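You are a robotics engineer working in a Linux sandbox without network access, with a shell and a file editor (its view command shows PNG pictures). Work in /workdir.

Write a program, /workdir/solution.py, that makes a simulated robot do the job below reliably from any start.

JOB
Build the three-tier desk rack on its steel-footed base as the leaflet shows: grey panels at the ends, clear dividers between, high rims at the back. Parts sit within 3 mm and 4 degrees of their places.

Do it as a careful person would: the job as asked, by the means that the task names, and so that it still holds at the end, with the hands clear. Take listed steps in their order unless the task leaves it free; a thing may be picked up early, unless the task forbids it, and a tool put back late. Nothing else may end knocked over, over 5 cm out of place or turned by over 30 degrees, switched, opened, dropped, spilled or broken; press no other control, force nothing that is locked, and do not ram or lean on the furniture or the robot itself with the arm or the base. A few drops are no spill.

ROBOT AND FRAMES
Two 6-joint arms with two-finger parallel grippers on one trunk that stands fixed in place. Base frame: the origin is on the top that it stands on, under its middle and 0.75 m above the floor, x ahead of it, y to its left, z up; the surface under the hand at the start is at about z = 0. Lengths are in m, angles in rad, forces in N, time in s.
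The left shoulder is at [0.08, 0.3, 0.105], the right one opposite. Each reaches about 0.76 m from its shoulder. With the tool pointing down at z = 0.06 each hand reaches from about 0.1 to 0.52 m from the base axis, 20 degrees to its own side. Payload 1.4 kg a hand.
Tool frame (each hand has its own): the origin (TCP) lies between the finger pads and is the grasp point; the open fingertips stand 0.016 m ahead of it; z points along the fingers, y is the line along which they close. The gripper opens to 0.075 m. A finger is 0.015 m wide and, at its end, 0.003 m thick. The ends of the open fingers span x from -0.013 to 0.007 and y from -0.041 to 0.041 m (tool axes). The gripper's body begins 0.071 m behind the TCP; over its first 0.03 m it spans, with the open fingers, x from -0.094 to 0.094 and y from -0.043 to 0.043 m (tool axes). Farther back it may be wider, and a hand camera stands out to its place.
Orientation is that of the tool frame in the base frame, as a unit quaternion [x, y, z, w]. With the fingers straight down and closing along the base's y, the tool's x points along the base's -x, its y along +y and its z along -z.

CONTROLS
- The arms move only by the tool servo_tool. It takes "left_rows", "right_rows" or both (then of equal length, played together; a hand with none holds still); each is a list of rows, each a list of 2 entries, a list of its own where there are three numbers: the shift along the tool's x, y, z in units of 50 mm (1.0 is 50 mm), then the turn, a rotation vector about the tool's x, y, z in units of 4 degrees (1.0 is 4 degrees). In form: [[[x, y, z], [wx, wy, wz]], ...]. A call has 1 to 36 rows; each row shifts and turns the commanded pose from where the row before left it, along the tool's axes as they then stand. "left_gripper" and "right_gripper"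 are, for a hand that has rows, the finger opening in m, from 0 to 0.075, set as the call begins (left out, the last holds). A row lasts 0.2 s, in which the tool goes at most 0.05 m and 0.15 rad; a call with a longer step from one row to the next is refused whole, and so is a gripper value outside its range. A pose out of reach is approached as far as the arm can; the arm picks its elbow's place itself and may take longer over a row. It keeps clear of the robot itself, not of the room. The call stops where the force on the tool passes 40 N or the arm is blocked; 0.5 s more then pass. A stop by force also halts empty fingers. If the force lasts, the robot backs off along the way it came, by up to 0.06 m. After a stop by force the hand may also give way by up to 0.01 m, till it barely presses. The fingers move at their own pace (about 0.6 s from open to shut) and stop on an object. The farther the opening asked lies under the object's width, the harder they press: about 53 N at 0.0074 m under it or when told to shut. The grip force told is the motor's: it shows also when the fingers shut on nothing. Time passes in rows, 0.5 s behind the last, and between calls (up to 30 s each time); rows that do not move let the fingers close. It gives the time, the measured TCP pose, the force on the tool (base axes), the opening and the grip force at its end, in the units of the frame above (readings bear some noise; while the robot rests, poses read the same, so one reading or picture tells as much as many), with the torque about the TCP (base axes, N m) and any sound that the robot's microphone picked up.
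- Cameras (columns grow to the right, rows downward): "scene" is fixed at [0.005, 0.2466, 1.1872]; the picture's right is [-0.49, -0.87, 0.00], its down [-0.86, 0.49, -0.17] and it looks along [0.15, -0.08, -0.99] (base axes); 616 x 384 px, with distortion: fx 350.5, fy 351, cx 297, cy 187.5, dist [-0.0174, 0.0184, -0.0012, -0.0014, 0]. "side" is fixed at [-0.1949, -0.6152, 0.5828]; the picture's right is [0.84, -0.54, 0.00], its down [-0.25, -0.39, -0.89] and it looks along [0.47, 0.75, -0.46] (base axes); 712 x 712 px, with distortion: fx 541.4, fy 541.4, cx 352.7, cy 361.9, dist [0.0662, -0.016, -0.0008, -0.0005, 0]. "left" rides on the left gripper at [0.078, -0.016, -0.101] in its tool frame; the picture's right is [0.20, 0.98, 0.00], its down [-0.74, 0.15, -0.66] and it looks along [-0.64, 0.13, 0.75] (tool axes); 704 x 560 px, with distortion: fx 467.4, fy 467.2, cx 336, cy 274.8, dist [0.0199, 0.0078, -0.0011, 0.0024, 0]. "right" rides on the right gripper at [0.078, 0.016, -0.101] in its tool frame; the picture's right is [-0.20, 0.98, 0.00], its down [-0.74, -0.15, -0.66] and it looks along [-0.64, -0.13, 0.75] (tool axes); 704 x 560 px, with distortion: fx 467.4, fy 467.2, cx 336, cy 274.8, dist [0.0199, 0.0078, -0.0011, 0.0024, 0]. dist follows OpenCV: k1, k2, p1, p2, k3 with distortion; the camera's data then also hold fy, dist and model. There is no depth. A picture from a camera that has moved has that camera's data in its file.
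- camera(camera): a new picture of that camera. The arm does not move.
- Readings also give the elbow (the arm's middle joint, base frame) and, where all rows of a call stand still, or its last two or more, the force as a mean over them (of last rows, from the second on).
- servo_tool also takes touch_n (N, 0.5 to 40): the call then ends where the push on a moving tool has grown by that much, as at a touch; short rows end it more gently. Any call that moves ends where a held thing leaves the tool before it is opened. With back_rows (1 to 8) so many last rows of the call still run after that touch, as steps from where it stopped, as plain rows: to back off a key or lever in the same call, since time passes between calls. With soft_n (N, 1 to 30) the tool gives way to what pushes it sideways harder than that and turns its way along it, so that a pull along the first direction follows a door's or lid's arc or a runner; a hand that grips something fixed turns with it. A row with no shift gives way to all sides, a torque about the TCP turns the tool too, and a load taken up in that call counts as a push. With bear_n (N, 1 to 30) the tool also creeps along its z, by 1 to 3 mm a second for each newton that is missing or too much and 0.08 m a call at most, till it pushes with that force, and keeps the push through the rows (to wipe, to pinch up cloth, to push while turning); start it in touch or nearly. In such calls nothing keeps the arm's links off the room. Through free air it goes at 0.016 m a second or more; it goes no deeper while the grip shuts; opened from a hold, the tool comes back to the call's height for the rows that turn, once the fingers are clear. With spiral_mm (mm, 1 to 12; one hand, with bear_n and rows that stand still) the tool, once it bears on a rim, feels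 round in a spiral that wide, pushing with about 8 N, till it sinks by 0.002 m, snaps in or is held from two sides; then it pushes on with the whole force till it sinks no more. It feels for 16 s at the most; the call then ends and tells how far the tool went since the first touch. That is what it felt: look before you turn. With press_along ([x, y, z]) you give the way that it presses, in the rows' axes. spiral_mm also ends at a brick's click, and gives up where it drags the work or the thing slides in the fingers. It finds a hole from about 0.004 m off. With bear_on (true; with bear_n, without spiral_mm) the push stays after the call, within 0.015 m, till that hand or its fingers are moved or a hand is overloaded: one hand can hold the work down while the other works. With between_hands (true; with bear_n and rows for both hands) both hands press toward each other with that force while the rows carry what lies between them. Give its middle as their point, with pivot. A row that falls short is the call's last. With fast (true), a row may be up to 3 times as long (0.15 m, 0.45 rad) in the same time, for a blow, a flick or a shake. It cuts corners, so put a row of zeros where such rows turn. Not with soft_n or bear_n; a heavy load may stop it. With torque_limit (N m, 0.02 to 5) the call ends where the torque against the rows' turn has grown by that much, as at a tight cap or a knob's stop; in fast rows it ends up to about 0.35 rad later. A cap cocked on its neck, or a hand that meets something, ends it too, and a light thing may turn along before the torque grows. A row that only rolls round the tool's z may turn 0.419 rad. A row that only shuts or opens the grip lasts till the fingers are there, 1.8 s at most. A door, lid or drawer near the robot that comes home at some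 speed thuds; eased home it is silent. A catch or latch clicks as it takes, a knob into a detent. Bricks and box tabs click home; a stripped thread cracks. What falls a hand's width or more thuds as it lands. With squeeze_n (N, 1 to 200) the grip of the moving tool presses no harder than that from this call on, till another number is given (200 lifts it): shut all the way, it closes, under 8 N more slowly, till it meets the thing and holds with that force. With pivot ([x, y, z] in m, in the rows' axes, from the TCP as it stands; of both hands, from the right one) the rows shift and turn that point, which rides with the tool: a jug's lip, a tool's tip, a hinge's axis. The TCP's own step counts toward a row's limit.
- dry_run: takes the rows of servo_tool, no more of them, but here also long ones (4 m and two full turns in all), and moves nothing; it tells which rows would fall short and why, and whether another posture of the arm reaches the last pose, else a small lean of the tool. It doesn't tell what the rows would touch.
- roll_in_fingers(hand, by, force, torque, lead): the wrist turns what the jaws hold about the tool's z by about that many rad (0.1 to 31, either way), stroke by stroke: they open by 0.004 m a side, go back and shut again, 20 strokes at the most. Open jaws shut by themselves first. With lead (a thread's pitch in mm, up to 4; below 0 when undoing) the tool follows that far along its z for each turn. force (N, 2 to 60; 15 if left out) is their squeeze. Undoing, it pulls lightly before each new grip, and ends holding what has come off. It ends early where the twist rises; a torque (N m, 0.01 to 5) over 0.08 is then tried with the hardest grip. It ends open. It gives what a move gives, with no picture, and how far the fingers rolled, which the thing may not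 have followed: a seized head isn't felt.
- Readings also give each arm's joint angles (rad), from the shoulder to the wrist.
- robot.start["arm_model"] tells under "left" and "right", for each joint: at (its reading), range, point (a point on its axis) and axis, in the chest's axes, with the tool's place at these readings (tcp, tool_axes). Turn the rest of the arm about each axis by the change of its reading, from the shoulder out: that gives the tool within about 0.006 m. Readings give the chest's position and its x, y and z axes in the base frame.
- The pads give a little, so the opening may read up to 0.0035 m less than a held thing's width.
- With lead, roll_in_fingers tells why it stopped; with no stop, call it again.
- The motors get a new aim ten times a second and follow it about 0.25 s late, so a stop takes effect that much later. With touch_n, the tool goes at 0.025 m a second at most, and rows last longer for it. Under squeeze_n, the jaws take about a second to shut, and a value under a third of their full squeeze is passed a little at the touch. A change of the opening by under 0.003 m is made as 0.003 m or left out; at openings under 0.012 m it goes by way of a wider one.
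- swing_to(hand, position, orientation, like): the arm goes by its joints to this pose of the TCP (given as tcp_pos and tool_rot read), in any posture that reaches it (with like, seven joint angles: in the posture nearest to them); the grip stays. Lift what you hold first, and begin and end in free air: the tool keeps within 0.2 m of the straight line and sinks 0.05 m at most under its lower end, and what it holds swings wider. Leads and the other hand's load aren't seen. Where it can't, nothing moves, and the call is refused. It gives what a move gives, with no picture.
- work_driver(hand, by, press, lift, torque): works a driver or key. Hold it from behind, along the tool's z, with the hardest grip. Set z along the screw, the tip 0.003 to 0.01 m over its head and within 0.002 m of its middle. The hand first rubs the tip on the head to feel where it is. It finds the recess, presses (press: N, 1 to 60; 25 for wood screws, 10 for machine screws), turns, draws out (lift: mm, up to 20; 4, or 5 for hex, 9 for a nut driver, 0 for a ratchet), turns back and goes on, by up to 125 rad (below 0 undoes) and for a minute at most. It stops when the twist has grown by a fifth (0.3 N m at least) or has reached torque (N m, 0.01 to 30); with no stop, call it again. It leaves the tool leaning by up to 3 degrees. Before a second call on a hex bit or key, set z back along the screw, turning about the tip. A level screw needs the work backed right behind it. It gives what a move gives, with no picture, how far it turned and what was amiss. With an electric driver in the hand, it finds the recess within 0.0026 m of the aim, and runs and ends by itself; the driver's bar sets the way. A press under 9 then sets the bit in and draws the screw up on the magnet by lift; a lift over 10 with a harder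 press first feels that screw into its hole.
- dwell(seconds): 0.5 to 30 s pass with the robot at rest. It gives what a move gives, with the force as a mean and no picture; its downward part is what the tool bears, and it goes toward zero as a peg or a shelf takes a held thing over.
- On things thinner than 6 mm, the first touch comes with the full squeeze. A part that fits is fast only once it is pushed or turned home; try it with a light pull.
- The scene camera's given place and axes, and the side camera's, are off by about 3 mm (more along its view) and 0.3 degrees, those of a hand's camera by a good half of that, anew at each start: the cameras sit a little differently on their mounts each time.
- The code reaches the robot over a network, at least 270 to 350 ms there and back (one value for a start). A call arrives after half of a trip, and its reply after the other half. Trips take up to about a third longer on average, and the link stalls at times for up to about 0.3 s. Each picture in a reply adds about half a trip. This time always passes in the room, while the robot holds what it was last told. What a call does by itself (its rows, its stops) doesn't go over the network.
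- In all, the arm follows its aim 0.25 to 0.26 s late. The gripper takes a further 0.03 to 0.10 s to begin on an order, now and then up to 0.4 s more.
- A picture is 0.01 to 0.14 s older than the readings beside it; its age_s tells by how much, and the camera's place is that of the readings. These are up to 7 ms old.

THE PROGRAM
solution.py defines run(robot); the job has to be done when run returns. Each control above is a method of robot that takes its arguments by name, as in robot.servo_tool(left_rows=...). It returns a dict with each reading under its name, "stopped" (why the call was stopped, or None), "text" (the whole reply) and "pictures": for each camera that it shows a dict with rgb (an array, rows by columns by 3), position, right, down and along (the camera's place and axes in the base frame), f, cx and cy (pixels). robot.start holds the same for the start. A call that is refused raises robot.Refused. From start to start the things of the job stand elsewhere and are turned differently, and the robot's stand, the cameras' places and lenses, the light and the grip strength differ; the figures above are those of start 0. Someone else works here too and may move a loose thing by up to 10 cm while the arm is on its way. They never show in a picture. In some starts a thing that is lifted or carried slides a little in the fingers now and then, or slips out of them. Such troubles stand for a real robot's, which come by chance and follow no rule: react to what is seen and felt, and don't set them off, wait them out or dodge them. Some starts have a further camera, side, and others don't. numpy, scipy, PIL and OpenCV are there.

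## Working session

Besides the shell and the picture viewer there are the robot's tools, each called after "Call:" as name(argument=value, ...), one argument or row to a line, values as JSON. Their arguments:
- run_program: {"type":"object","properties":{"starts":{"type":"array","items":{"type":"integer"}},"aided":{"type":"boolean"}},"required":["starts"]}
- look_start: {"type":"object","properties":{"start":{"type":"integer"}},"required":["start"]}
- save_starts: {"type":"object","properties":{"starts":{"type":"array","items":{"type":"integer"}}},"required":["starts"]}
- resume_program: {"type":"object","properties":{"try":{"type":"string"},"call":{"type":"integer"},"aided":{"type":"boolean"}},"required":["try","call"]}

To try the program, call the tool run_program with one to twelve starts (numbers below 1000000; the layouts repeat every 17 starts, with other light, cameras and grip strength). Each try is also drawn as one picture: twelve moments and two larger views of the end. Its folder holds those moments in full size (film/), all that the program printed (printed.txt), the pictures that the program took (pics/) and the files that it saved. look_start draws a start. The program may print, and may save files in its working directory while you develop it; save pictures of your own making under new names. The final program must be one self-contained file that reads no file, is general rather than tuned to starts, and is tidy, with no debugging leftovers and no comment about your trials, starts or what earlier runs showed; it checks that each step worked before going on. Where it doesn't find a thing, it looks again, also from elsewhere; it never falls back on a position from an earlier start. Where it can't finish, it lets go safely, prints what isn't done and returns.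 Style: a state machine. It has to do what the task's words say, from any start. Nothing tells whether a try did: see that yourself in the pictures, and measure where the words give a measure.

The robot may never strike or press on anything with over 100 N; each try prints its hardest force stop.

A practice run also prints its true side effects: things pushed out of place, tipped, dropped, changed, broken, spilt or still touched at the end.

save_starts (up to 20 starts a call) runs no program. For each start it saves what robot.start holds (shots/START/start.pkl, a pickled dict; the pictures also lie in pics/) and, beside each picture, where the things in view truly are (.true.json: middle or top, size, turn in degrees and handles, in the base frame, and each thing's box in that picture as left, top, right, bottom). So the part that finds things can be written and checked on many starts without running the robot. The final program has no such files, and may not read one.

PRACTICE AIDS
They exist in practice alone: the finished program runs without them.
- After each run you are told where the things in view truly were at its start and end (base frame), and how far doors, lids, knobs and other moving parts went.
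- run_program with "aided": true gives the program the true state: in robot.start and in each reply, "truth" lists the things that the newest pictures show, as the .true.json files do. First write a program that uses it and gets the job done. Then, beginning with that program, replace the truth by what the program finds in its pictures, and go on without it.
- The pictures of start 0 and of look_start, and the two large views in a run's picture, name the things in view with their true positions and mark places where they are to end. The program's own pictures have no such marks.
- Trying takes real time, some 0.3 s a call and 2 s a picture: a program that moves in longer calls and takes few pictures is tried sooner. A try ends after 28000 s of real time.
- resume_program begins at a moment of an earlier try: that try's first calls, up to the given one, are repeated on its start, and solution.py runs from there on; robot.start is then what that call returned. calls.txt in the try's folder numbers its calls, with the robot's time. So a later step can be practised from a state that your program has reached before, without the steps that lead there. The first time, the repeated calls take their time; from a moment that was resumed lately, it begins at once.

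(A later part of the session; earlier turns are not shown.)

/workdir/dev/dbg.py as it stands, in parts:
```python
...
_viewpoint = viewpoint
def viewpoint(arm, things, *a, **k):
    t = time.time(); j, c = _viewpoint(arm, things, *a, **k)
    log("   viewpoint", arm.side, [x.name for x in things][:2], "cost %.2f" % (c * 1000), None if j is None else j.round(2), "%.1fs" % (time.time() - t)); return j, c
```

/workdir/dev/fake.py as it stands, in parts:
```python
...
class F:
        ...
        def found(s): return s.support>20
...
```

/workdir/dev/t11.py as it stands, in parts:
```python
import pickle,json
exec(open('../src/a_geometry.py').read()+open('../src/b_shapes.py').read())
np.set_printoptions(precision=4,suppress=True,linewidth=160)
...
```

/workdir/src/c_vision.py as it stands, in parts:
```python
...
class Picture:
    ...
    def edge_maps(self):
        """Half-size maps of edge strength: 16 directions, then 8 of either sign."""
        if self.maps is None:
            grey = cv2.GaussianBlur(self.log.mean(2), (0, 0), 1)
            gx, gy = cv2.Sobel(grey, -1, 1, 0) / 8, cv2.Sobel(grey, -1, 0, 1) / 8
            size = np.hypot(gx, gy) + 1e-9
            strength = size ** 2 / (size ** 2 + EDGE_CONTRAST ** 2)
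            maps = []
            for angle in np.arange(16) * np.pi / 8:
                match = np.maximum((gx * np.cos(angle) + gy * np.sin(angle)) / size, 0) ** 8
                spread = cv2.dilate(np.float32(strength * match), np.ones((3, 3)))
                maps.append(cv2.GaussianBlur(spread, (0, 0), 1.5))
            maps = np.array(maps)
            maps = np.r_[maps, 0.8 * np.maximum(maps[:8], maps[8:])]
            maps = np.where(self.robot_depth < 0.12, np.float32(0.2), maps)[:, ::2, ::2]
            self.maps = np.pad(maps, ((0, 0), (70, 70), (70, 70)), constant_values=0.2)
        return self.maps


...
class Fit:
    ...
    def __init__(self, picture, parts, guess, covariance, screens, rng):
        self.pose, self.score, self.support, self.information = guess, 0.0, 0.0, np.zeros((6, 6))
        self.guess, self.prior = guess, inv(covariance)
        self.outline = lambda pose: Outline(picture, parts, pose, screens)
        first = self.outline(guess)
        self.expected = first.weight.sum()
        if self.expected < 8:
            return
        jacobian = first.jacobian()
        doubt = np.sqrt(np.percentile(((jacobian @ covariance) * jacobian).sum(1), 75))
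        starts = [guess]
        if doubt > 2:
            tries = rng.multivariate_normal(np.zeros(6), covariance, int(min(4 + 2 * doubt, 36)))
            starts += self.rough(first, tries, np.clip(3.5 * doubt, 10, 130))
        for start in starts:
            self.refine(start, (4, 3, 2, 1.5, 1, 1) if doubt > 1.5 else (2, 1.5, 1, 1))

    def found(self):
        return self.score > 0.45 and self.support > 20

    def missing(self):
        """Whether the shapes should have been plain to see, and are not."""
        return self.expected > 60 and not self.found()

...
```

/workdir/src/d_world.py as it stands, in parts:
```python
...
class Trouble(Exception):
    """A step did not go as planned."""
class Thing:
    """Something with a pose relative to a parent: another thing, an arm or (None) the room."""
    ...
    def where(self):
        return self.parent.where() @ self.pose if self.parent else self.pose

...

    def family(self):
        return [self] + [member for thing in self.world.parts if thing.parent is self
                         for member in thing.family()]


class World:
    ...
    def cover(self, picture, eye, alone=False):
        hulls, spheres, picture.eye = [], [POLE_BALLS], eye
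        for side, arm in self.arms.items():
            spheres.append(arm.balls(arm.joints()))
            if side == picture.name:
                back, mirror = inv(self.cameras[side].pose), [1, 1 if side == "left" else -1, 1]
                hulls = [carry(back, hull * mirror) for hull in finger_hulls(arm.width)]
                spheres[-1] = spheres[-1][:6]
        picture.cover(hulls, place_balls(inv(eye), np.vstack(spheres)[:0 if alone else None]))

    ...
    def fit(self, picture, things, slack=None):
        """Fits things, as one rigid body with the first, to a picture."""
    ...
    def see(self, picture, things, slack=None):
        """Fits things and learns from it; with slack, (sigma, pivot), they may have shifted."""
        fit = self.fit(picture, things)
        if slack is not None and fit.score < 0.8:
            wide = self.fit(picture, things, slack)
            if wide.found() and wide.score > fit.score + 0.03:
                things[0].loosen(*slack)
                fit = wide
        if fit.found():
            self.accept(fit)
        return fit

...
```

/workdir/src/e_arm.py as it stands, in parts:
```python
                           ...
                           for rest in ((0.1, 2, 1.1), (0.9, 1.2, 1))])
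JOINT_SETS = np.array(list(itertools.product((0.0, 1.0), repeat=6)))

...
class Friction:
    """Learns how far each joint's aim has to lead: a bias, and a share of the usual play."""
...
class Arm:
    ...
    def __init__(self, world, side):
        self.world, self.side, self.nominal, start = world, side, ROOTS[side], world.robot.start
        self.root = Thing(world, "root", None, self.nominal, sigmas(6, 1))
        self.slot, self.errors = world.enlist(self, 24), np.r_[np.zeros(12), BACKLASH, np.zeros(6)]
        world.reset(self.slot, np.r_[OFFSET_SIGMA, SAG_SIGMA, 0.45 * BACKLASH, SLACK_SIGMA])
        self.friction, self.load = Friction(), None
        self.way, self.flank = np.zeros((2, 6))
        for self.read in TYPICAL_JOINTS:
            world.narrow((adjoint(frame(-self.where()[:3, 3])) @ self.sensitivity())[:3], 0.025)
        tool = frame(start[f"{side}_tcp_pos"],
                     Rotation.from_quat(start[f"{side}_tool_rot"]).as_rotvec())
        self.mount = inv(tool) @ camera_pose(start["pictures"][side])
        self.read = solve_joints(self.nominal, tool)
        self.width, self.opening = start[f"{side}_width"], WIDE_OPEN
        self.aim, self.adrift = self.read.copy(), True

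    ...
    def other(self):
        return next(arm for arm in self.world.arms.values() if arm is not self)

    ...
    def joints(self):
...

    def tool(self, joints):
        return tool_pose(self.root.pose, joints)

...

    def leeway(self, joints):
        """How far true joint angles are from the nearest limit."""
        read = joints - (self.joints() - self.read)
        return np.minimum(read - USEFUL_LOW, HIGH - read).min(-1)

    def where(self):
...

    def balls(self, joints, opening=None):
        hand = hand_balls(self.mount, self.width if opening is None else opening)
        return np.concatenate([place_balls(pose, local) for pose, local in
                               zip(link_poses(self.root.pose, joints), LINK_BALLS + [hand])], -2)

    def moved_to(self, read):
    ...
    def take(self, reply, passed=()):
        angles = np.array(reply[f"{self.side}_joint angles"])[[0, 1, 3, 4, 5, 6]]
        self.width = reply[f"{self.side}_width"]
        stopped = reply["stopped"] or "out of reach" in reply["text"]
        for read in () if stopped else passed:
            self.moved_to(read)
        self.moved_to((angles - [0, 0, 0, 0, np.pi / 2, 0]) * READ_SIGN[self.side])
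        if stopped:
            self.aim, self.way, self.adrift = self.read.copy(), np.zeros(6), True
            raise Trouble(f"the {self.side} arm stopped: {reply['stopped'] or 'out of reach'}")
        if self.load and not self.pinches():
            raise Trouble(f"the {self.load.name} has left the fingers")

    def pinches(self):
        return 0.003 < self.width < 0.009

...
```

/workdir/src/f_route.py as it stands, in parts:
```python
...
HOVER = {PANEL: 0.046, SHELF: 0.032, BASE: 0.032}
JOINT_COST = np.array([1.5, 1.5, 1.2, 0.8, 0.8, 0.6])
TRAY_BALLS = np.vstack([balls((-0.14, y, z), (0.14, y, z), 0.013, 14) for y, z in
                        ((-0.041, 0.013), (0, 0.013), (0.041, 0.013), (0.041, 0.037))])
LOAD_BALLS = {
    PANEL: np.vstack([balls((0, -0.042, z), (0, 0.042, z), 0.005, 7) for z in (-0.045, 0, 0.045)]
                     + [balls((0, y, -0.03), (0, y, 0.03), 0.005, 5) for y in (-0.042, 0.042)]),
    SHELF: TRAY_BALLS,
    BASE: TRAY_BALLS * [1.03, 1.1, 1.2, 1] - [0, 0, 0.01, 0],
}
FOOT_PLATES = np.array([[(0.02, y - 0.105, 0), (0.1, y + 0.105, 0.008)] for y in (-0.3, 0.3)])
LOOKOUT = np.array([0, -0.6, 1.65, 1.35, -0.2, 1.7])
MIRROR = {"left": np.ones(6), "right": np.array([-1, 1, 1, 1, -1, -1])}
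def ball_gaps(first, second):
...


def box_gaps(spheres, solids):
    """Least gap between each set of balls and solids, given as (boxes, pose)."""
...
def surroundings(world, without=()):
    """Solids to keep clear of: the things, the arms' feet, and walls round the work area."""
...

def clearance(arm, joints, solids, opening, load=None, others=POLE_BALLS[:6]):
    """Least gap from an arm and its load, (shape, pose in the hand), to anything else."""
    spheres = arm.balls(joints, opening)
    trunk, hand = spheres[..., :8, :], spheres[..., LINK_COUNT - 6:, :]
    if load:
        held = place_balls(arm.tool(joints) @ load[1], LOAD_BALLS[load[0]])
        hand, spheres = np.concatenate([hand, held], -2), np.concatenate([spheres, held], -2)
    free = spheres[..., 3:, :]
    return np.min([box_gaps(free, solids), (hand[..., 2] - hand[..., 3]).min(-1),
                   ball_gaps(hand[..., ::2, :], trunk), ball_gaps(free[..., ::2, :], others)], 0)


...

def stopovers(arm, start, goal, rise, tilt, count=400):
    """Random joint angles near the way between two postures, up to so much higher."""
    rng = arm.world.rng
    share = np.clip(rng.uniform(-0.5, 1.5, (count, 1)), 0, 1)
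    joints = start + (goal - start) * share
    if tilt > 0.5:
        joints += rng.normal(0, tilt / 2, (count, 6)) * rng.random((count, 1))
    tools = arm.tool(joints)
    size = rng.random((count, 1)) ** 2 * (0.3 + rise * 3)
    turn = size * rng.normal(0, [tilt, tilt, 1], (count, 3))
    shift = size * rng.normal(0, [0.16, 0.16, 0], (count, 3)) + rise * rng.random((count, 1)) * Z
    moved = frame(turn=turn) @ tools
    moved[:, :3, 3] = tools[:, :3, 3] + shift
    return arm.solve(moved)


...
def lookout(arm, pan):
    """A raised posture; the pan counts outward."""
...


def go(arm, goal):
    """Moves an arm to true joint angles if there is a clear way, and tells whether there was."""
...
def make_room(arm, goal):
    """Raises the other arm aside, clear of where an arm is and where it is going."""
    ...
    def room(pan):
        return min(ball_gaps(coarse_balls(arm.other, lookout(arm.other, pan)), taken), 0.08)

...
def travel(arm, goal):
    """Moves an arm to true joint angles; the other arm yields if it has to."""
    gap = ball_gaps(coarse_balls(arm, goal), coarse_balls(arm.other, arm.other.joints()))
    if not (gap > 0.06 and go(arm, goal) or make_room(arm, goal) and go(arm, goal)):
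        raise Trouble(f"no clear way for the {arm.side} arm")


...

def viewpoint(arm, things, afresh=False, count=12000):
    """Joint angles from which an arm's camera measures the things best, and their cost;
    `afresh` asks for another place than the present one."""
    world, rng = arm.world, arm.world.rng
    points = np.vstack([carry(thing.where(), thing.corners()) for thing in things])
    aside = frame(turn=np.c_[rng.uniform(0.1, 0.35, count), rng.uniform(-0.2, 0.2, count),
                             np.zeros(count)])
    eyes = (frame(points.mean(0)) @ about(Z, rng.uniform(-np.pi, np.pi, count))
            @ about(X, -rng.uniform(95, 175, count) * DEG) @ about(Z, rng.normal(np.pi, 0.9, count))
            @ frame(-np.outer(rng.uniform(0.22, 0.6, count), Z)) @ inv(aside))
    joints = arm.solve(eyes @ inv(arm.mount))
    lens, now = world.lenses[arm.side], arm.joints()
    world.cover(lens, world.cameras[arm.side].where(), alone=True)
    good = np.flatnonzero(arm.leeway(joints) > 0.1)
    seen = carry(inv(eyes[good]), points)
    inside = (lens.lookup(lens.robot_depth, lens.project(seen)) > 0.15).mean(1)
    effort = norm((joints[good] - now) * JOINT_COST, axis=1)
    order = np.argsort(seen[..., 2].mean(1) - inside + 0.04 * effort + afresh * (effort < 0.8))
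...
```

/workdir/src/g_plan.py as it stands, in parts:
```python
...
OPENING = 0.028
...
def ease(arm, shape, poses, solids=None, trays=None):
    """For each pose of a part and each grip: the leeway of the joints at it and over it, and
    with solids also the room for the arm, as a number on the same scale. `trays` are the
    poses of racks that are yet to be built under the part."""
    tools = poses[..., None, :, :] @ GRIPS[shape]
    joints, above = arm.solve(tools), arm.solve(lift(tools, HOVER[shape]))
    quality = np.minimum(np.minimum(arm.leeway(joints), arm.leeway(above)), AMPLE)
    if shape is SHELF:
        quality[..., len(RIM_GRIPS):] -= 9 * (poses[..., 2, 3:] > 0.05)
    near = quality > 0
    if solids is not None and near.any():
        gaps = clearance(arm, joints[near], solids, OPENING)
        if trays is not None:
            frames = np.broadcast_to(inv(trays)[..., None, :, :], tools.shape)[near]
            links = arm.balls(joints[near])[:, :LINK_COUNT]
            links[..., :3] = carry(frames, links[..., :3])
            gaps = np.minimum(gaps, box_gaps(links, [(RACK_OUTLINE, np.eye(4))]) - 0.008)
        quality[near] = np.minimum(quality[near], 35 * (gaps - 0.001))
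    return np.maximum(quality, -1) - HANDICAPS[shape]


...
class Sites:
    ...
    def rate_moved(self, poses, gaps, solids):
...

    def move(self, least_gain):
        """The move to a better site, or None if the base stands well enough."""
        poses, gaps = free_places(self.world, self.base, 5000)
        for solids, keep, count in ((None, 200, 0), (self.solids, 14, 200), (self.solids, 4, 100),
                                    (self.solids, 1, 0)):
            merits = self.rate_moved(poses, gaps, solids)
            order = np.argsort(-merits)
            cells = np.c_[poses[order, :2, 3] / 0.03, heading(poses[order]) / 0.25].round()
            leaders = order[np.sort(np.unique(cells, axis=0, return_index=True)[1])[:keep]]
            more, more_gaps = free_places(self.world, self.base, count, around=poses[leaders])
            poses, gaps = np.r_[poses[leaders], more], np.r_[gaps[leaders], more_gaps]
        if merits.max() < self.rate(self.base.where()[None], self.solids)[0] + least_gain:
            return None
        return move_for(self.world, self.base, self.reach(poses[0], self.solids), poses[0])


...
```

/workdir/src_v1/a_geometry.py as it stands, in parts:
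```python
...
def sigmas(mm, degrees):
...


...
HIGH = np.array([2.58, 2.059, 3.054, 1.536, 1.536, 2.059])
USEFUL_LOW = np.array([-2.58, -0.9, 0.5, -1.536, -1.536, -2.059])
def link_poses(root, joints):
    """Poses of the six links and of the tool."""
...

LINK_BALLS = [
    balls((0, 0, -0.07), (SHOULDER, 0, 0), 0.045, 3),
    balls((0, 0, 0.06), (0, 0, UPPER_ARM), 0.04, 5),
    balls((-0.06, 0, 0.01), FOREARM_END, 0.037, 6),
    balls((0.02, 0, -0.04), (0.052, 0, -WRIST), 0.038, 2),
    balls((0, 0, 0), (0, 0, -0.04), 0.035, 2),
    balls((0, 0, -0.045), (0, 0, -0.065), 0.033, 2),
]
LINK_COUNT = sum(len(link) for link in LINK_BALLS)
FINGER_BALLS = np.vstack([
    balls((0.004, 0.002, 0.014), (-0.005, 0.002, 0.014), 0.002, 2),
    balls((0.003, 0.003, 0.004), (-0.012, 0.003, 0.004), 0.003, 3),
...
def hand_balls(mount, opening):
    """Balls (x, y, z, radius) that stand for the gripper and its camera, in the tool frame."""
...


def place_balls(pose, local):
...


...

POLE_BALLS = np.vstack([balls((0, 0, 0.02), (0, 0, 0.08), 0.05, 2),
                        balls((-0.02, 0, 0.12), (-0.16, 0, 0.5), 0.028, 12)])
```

```bash
cd /workdir; cp -r src dev/src012; python - <<'E'
import re
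def sub(path, old, new, n=1):
    s=open(path).read(); assert s.count(old)>=1, (path, old); open(path,'w').write(s.replace(old,new) if n==0 else s.replace(old,new,n))
a='src/a_geometry.py'
s=open(a).read(); i=s.index('LINK_BALLS = ['); j=s.index('FINGER_BALLS =')
s=s[:i]+'''LINK_BALLS = [
    balls((0, 0, -0.07), (0.018, 0, 0), 0.052, 3),
    np.r_[balls((0, 0, 0.05), (-0.01, 0, 0.21), 0.041, 5), [(-0.013, 0, 0.255, 0.062)]],
    np.r_[balls((-0.079, 0, 0.035), (-0.04, 0, 0.2), 0.039, 5), [(-0.065, 0, 0.243, 0.052)]],
    balls((0, 0, -0.055), (0.075, 0, -0.071), 0.037, 3),
    balls((0, 0, 0), (0, 0, -0.028), 0.033, 2),
    balls((0, 0, -0.045), (0, 0, -0.065), 0.031, 2),
]
BALLS_TO_SHOULDER, BALLS_TO_ELBOW, BALLS_TO_WRIST, _, _, BALLS_TO_HAND = np.cumsum(
    [len(link) for link in LINK_BALLS])
'''+s[j:]
s=s.replace('''POLE_BALLS = np.vstack([balls((0, 0, 0.02), (0, 0, 0.08), 0.05, 2),
                        balls((-0.02, 0, 0.12), (-0.16, 0, 0.5), 0.028, 12)])''','''POLE_BALLS = np.r_[balls((0, 0, 0.02), (0, 0, 0.08), 0.05, 2),
                   balls((-0.02, 0, 0.12), (-0.16, 0, 0.5), 0.028, 12), [(-0.13, 0, 0.55, 0.04)]]''')
open(a,'w').write(s)

c='src/c_vision.py'
sub(c,'''                maps.append(cv2.GaussianBlur(spread, (0, 0), 1.5))
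            maps = np.array(maps)
            maps = np.r_[maps, 0.8 * np.maximum(maps[:8], maps[8:])]
            maps = np.where(self.robot_depth < 0.12, np.float32(0.2), maps)[:, ::2, ::2]
            self.maps = np.pad(maps, ((0, 0), (70, 70), (70, 70)), constant_values=0.2)
''','''                maps.append(np.uint8(250 * cv2.GaussianBlur(spread, (0, 0), 1.5)[::2, ::2]))
            maps = np.r_[maps, np.maximum(maps[:8], maps[8:]) // 5 * 4]
            maps[:, self.robot_depth[::2, ::2] < 0.12] = 50
            self.maps = np.pad(maps, ((0, 0), (70, 70), (70, 70)), constant_values=50)
''')
sub(c,'''        if self.expected < 8:
            return
        jacobian = first.jacobian()
        doubt = np.sqrt(np.percentile(((jacobian @ covariance) * jacobian).sum(1), 75))
''','''        if self.expected < 8:
            return
        jacobian = first.jacobian()
        doubt = np.sqrt(np.percentile(((jacobian @ covariance) * jacobian).sum(1), 75))
        self.least_support = 20 + 2 * min(doubt, 60)
''')
sub(c,'''        self.expected = first.weight.sum()
''','''        self.expected, self.least_support = first.weight.sum(), 20
''')
sub(c,'''        return self.score > 0.45 and self.support > 20
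''','''        return self.score > 0.45 and self.support > self.least_support
''')
sub(c,'''        return self.expected > 60 and not self.found()''','''        return self.expected > 3 * self.least_support and not self.found()''')

d='src/d_world.py'
sub(d,"            if wide.found() and wide.score > fit.score + 0.03:","            if wide.found() and wide.score > fit.score and wide.support > 1.1 * fit.support + 10:")
sub(d,'''        if slack is not None and fit.score < 0.8:''','''        if slack is not None and fit.score < 0.75:''')
sub(d,"spheres[-1] = spheres[-1][:6]","spheres[-1] = spheres[-1][:BALLS_TO_ELBOW - 2]")
sub(d,'''    def family(self):''','''    def root(self):
        return self.parent.root() if isinstance(self.parent, Thing) else self

    def family(self):''')

e='src/e_arm.py'
sub(e,'''        self.root = Thing(world, "root", None, self.nominal, sigmas(6, 1))''','''        self.foot = Thing(world, "foot", None, self.nominal, sigmas(6, 1))''')
sub(e,"self.root.","self.foot.",0)
sub(e,"        self.friction, self.load = Friction(), None","        self.friction, self.load, self.shunned = Friction(), None, np.full((1, 6), 9.0)")
sub(e,'''    def leeway(self, joints):
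        """How far true joint angles are from the nearest limit."""
        read = joints - (self.joints() - self.read)
        return np.minimum(read - USEFUL_LOW, HIGH - read).min(-1)
''','''    def as_read(self, joints):
        return joints - (self.joints() - self.read)

    def leeway(self, joints):
        """How far true joint angles are from the nearest limit."""
        read = self.as_read(joints)
        return np.minimum(read - USEFUL_LOW, HIGH - read).min(-1)

    def shun(self, joints):
        """Notes a posture that has given trouble."""
        self.shunned = np.r_[self.shunned, [joints]]

    def from_shunned(self, joints):
        return norm((joints[..., None, :] - self.shunned) * JOINT_COST, axis=-1).min(-1)
''')
sub(e,'''    def balls(self, joints, opening=None):
        hand = hand_balls(self.mount, self.width if opening is None else opening)
        return np.concatenate([place_balls(pose, local) for pose, local in
                               zip(link_poses(self.foot.pose, joints), LINK_BALLS + [hand])], -2)
''','''    def balls(self, joints, opening=None, as_read=False):
        """Balls that stand for the arm: where it truly is, or where the robot takes it to be."""
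        hand = hand_balls(self.mount, self.width if opening is None else opening)
        poses = (link_poses(self.nominal, self.as_read(joints)) if as_read else
                 link_poses(self.foot.pose, joints))
        return np.concatenate([place_balls(*pair) for pair in zip(poses, LINK_BALLS + [hand])], -2)
''')
sub(e,'''            self.aim, self.way, self.adrift = self.read.copy(), np.zeros(6), True
            raise Trouble(f"the {self.side} arm stopped: {reply['stopped'] or 'out of reach'}")
        if self.load and not self.pinches():
            raise Trouble(f"the {self.load.name} has left the fingers")
''','''            self.aim, self.way, self.adrift = self.read.copy(), np.zeros(6), True
        if self.load and not self.pinches():
            raise Trouble(f"the {self.load.name} has left the fingers")
        if stopped:
            self.shun(self.joints())
            raise Trouble(f"the {self.side} arm stopped: {reply['stopped'] or 'out of reach'}")
''')
sub(e,"JOINT_SETS = ","JOINT_COST = np.array([1.5, 1.5, 1.2, 0.8, 0.8, 0.6])\nJOINT_SETS = ")

f='src/f_route.py'
sub(f,"JOINT_COST = np.array([1.5, 1.5, 1.2, 0.8, 0.8, 0.6])\n","")
sub(f,"LOOKOUT =","FOOT_GUARDS = FOOT_PLATES + [(0, -0.005, 0), (0, 0.005, 0.062)]\nLOOKOUT =")
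s=open(f).read(); i=s.index('def clearance('); j=s.index('def stopovers(')
s=s[:i]+'''def own_gaps(spheres):
    """Least gap from an arm's hand to its upper arm, and from the arm to the robot's pole."""
    return np.minimum(ball_gaps(spheres[..., BALLS_TO_WRIST:, :], spheres[..., :BALLS_TO_ELBOW, :]),
                      ball_gaps(spheres[..., BALLS_TO_ELBOW - 1:, :], POLE_BALLS))


def room_by_readings(arm, joints, opening):
    """The robot keeps clear of itself by its own readings: the gap as it sees it."""
    spheres = arm.balls(joints, opening, as_read=True)
    feet = box_gaps(spheres[..., BALLS_TO_WRIST:, :], [(FOOT_GUARDS, np.eye(4))])
    return np.minimum(own_gaps(spheres), feet) - 0.004


def clearance(arm, joints, solids, opening, load=None, others=None):
    """Least gap from an arm and its load, (shape, pose in the hand), to anything else."""
    spheres = arm.balls(joints, opening)
    if load:
        held = place_balls(arm.tool(joints) @ load[1], LOAD_BALLS[load[0]])
        spheres = np.concatenate([spheres, held], -2)
    free = spheres[..., BALLS_TO_SHOULDER:, :]
    gaps = [box_gaps(free, solids), (free[..., 2] - free[..., 3]).min(-1), own_gaps(spheres),
            room_by_readings(arm, joints, opening)]
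    return np.min(gaps if others is None else gaps + [ball_gaps(free, others)], 0)


def coarse_balls(arm, joints):
    spheres = arm.balls(joints)
    held = [place_balls(arm.tool(joints) @ arm.load.pose, LOAD_BALLS[arm.load.shape][::2])
            ] if arm.load else []
    return np.vstack([spheres[:BALLS_TO_HAND], spheres[BALLS_TO_HAND::2]] + held) + [0, 0, 0, 0.012]


def present_clearance(arm):
    """A function that gives an arm's clearance among things as they stand now."""
    solids, others = surroundings(arm.world, [arm.load]), coarse_balls(arm.other, arm.other.joints())
    load, opening = arm.load and (arm.load.shape, arm.load.pose), max(arm.width, arm.opening)
    return lambda joints: np.minimum(clearance(arm, joints, solids, opening, load, others),
                                     0.1 * arm.from_shunned(joints))


'''+s[j:]
s=s.replace('''    if not (gap > 0.06 and go(arm, goal) or make_room(arm, goal) and go(arm, goal)):
        raise''','''    if not (gap > 0.04 and go(arm, goal) or make_room(arm, goal) and go(arm, goal)):
        arm.shun(goal)
        raise''')
s=s.replace("lookout(arm.other, pan)), taken), 0.08)","lookout(arm.other, pan)), taken), 0.06)")
s=s.replace('''def viewpoint(arm, things, afresh=False, count=12000):
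    """Joint angles from which an arm's camera measures the things best, and their cost;
    `afresh` asks for another place than the present one."""''','''def viewpoint(arm, things, afresh, nearest, count=12000):
    """Joint angles from which an arm's camera, at least so far off, measures the things best;
    and their cost. `afresh` asks for another place than the present one."""''')
s=s.replace("rng.uniform(0.22, 0.6, count)","rng.uniform(nearest, 0.65, count)")
open(f,'w').write(s)

g='src/g_plan.py'
sub(g,'''        gaps = clearance(arm, joints[near], solids, OPENING)
''','''        gaps = np.minimum(clearance(arm, joints[near], solids, OPENING),
                          room_by_readings(arm, above[near], OPENING))
''')
sub(g,"links = arm.balls(joints[near])[:, :LINK_COUNT]","links = arm.balls(joints[near])[:, :BALLS_TO_HAND]")
sub(g,'''        quality[near] = np.minimum(quality[near], 35 * (gaps - 0.001))
''','''        quality[near] = np.minimum(quality[near], 35 * (gaps - 0.001))
        quality -= 0.25 * np.exp(-(np.minimum(*arm.from_shunned(np.array([joints, above]))) / 0.3) ** 2)
''')
sub(g,'''            merits = self.rate_moved(poses, gaps, solids)
''','''            merits = np.concatenate([self.rate_moved(poses[i:i + 50], gaps[i:i + 50], solids)
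                                     for i in range(0, len(poses), 50)])
''')
E
grep -n "LINK_COUNT\|\.root\b" src/*.py dev/dbg*.py dev/fake.py | head; dev/build.sh dev/dbg.py dev/dbg2.py; cd dev; export OMP_NUM_THREADS=1 OPENBLAS_NUM_THREADS=1; sed -i 's/^def viewpoint(arm, things, \*a/def viewpoint(arm, things, *a/' dbg.py; (python t24.py 0 > /tmp/p0 2>&1 & python t24.py 1 > /tmp/p1 2>&1; wait); cat /tmp/p0 /tmp/p1 | sort -n | cut -c1-230
```

```text
src/d_world.py:53:        return self.parent.root() if isinstance(self.parent, Thing) else self
 0 (0.24 0.21  101) R0.21 -> (0.28 0.20  167) l 0.30 23s | r30 0.19 r40 0.20 r40 0.22 [l30 0.28] r60 0.26 r50 0.27 r50 0.27 [l10 0.23 stage] [l42 0.21] 26s
 1 (0.21 0.11  -79) R0.23 -> (0.23 0.05  143) r 0.19 27s | r10 0.22 r10 0.22 r20 0.28 [l30 0.28] r50 0.24 r30 0.27 r30 0.27 [l42 0.22] 27s
 2 (0.23 0.36  -84) R0.20 -> (0.33 0.26  155) l 0.30 20s | l20 0.19 r50 0.21 r50 0.27 [l30 0.28] r60 0.20 r60 0.21 r60 0.27 [l42 0.26] 20s
 3 (0.29 0.24  136) R0.27 -> (0.30 0.19  145) l 0.30 23s | r60 0.26 r30 0.26 r40 0.28 [l30 0.28] r60 0.26 r60 0.26 r50 0.27 [l42 0.28] 24s
 4 (0.24 0.13  -70) R0.24 -> (0.21 0.04  -31) l 0.30 29s | r10 0.22 r10 0.22 r20 0.25 [l30 0.28] r50 0.24 r30 0.26 r30 0.26 [l42 0.26] 29s
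 5 (0.25 0.03   82) R0.25 -> (0.24 0.05  129) l 0.30 31s | r30 0.27 r20 0.28 r20 0.28 [l20 0.17] r30 0.24 r50 0.27 r30 0.28 [l42 0.28] 31s
 6 (0.27 0.21  -92) R0.07 -> (0.21 0.10   -7) l 0.30 23s | l30 0.27 r20 0.28 r20 0.28 [l0 0.30 stage] [l30 0.28] r60 0.26 r40 0.28 r40 0.28 [l20 0.17 stage gx147] [l42 0.03] 27s
 7 (0.26 0.35   73) R0.19 -> (0.32 0.26  156) l 0.20 24s | l20 0.17 r50 0.17 r50 0.27 [l30 0.28] r60 0.21 r60 0.27 r60 0.27 [l42 0.28] 24s
 8 (0.23 0.20   82) R0.14 -> (0.31 0.11    6) l 0.21 26s | r10 0.12 l50 0.13 r20 0.25 [l30 0.28] l60 0.17 r30 0.18 r40 0.28 [l10 0.29 stage] [l42 0.12] 29s
 9 (0.27 -0.12  -91) R0.25 -> (0.22 -0.06  -49) r 0.30 30s | r20 0.28 r10 0.29 r10 0.29 [l30 0.28] r40 0.28 r40 0.28 r40 0.28 [l10 0.26 stage] [l42 0.28] 32s
10 (0.22 -0.09 -177) R0.22 -> (0.21 -0.12  -43) r 0.30 27s | r10 0.29 r10 0.29 r10 0.29 [l0 0.30 stage] [l30 0.28] r40 0.28 r40 0.28 r40 0.28 [r42 0.28 stage] [l42 0.26] 33s
11 (0.28 0.21 -147) R0.27 -> (0.30 0.20  141) l 0.30 22s | r60 0.26 r30 0.27 r50 0.27 [l30 0.28] r60 0.26 r60 0.26 r50 0.27 [l42 0.28] 23s
12 (0.24 0.04   57) R0.26 -> (0.24 0.04  129) l 0.30 31s | r30 0.27 r20 0.28 r20 0.28 [l20 0.29] r30 0.24 r50 0.27 r30 0.28 [l42 0.28] 32s
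13 (0.20 0.16   83) R0.16 -> (0.24 0.06  143) l 0.30 19s | r10 0.18 r10 0.18 r20 0.28 [l20 0.17] r60 0.26 r30 0.26 r40 0.28 [l0 0.18 stage gx147] [l42 0.27] 21s
14 (0.33 -0.14  -92) R0.15 -> (0.42 -0.13  162) r 0.29 26s | r40 0.22 r30 0.27 r20 0.29 [r30 0.28] r60 0.19 r60 0.26 r40 0.28 [l0 0.29 stage] [r42 0.14] 29s
15 (0.29 0.20 -104) R0.12 -> (0.16 -0.00   66) l 0.30 25s | r0 0.12 l20 0.07 r0 0.16 [l40 0.16 stage gx147] [l36 0.20] l60 -0.24 l20 -0.14 l10 -0.13 [l0 0.30 stage] [l42 0.14] 30s
16 (0.35 0.32  -93) R0.05 -> (0.35 0.38   58) l 0.30 16s | l30 0.27 l20 0.28 l20 0.27 [l0 0.18 stage gx147] [l30 0.28] l60 0.10 l40 0.21 l60 0.27 [l40 0.16 stage gx147] [l42 0.13] 20s
```

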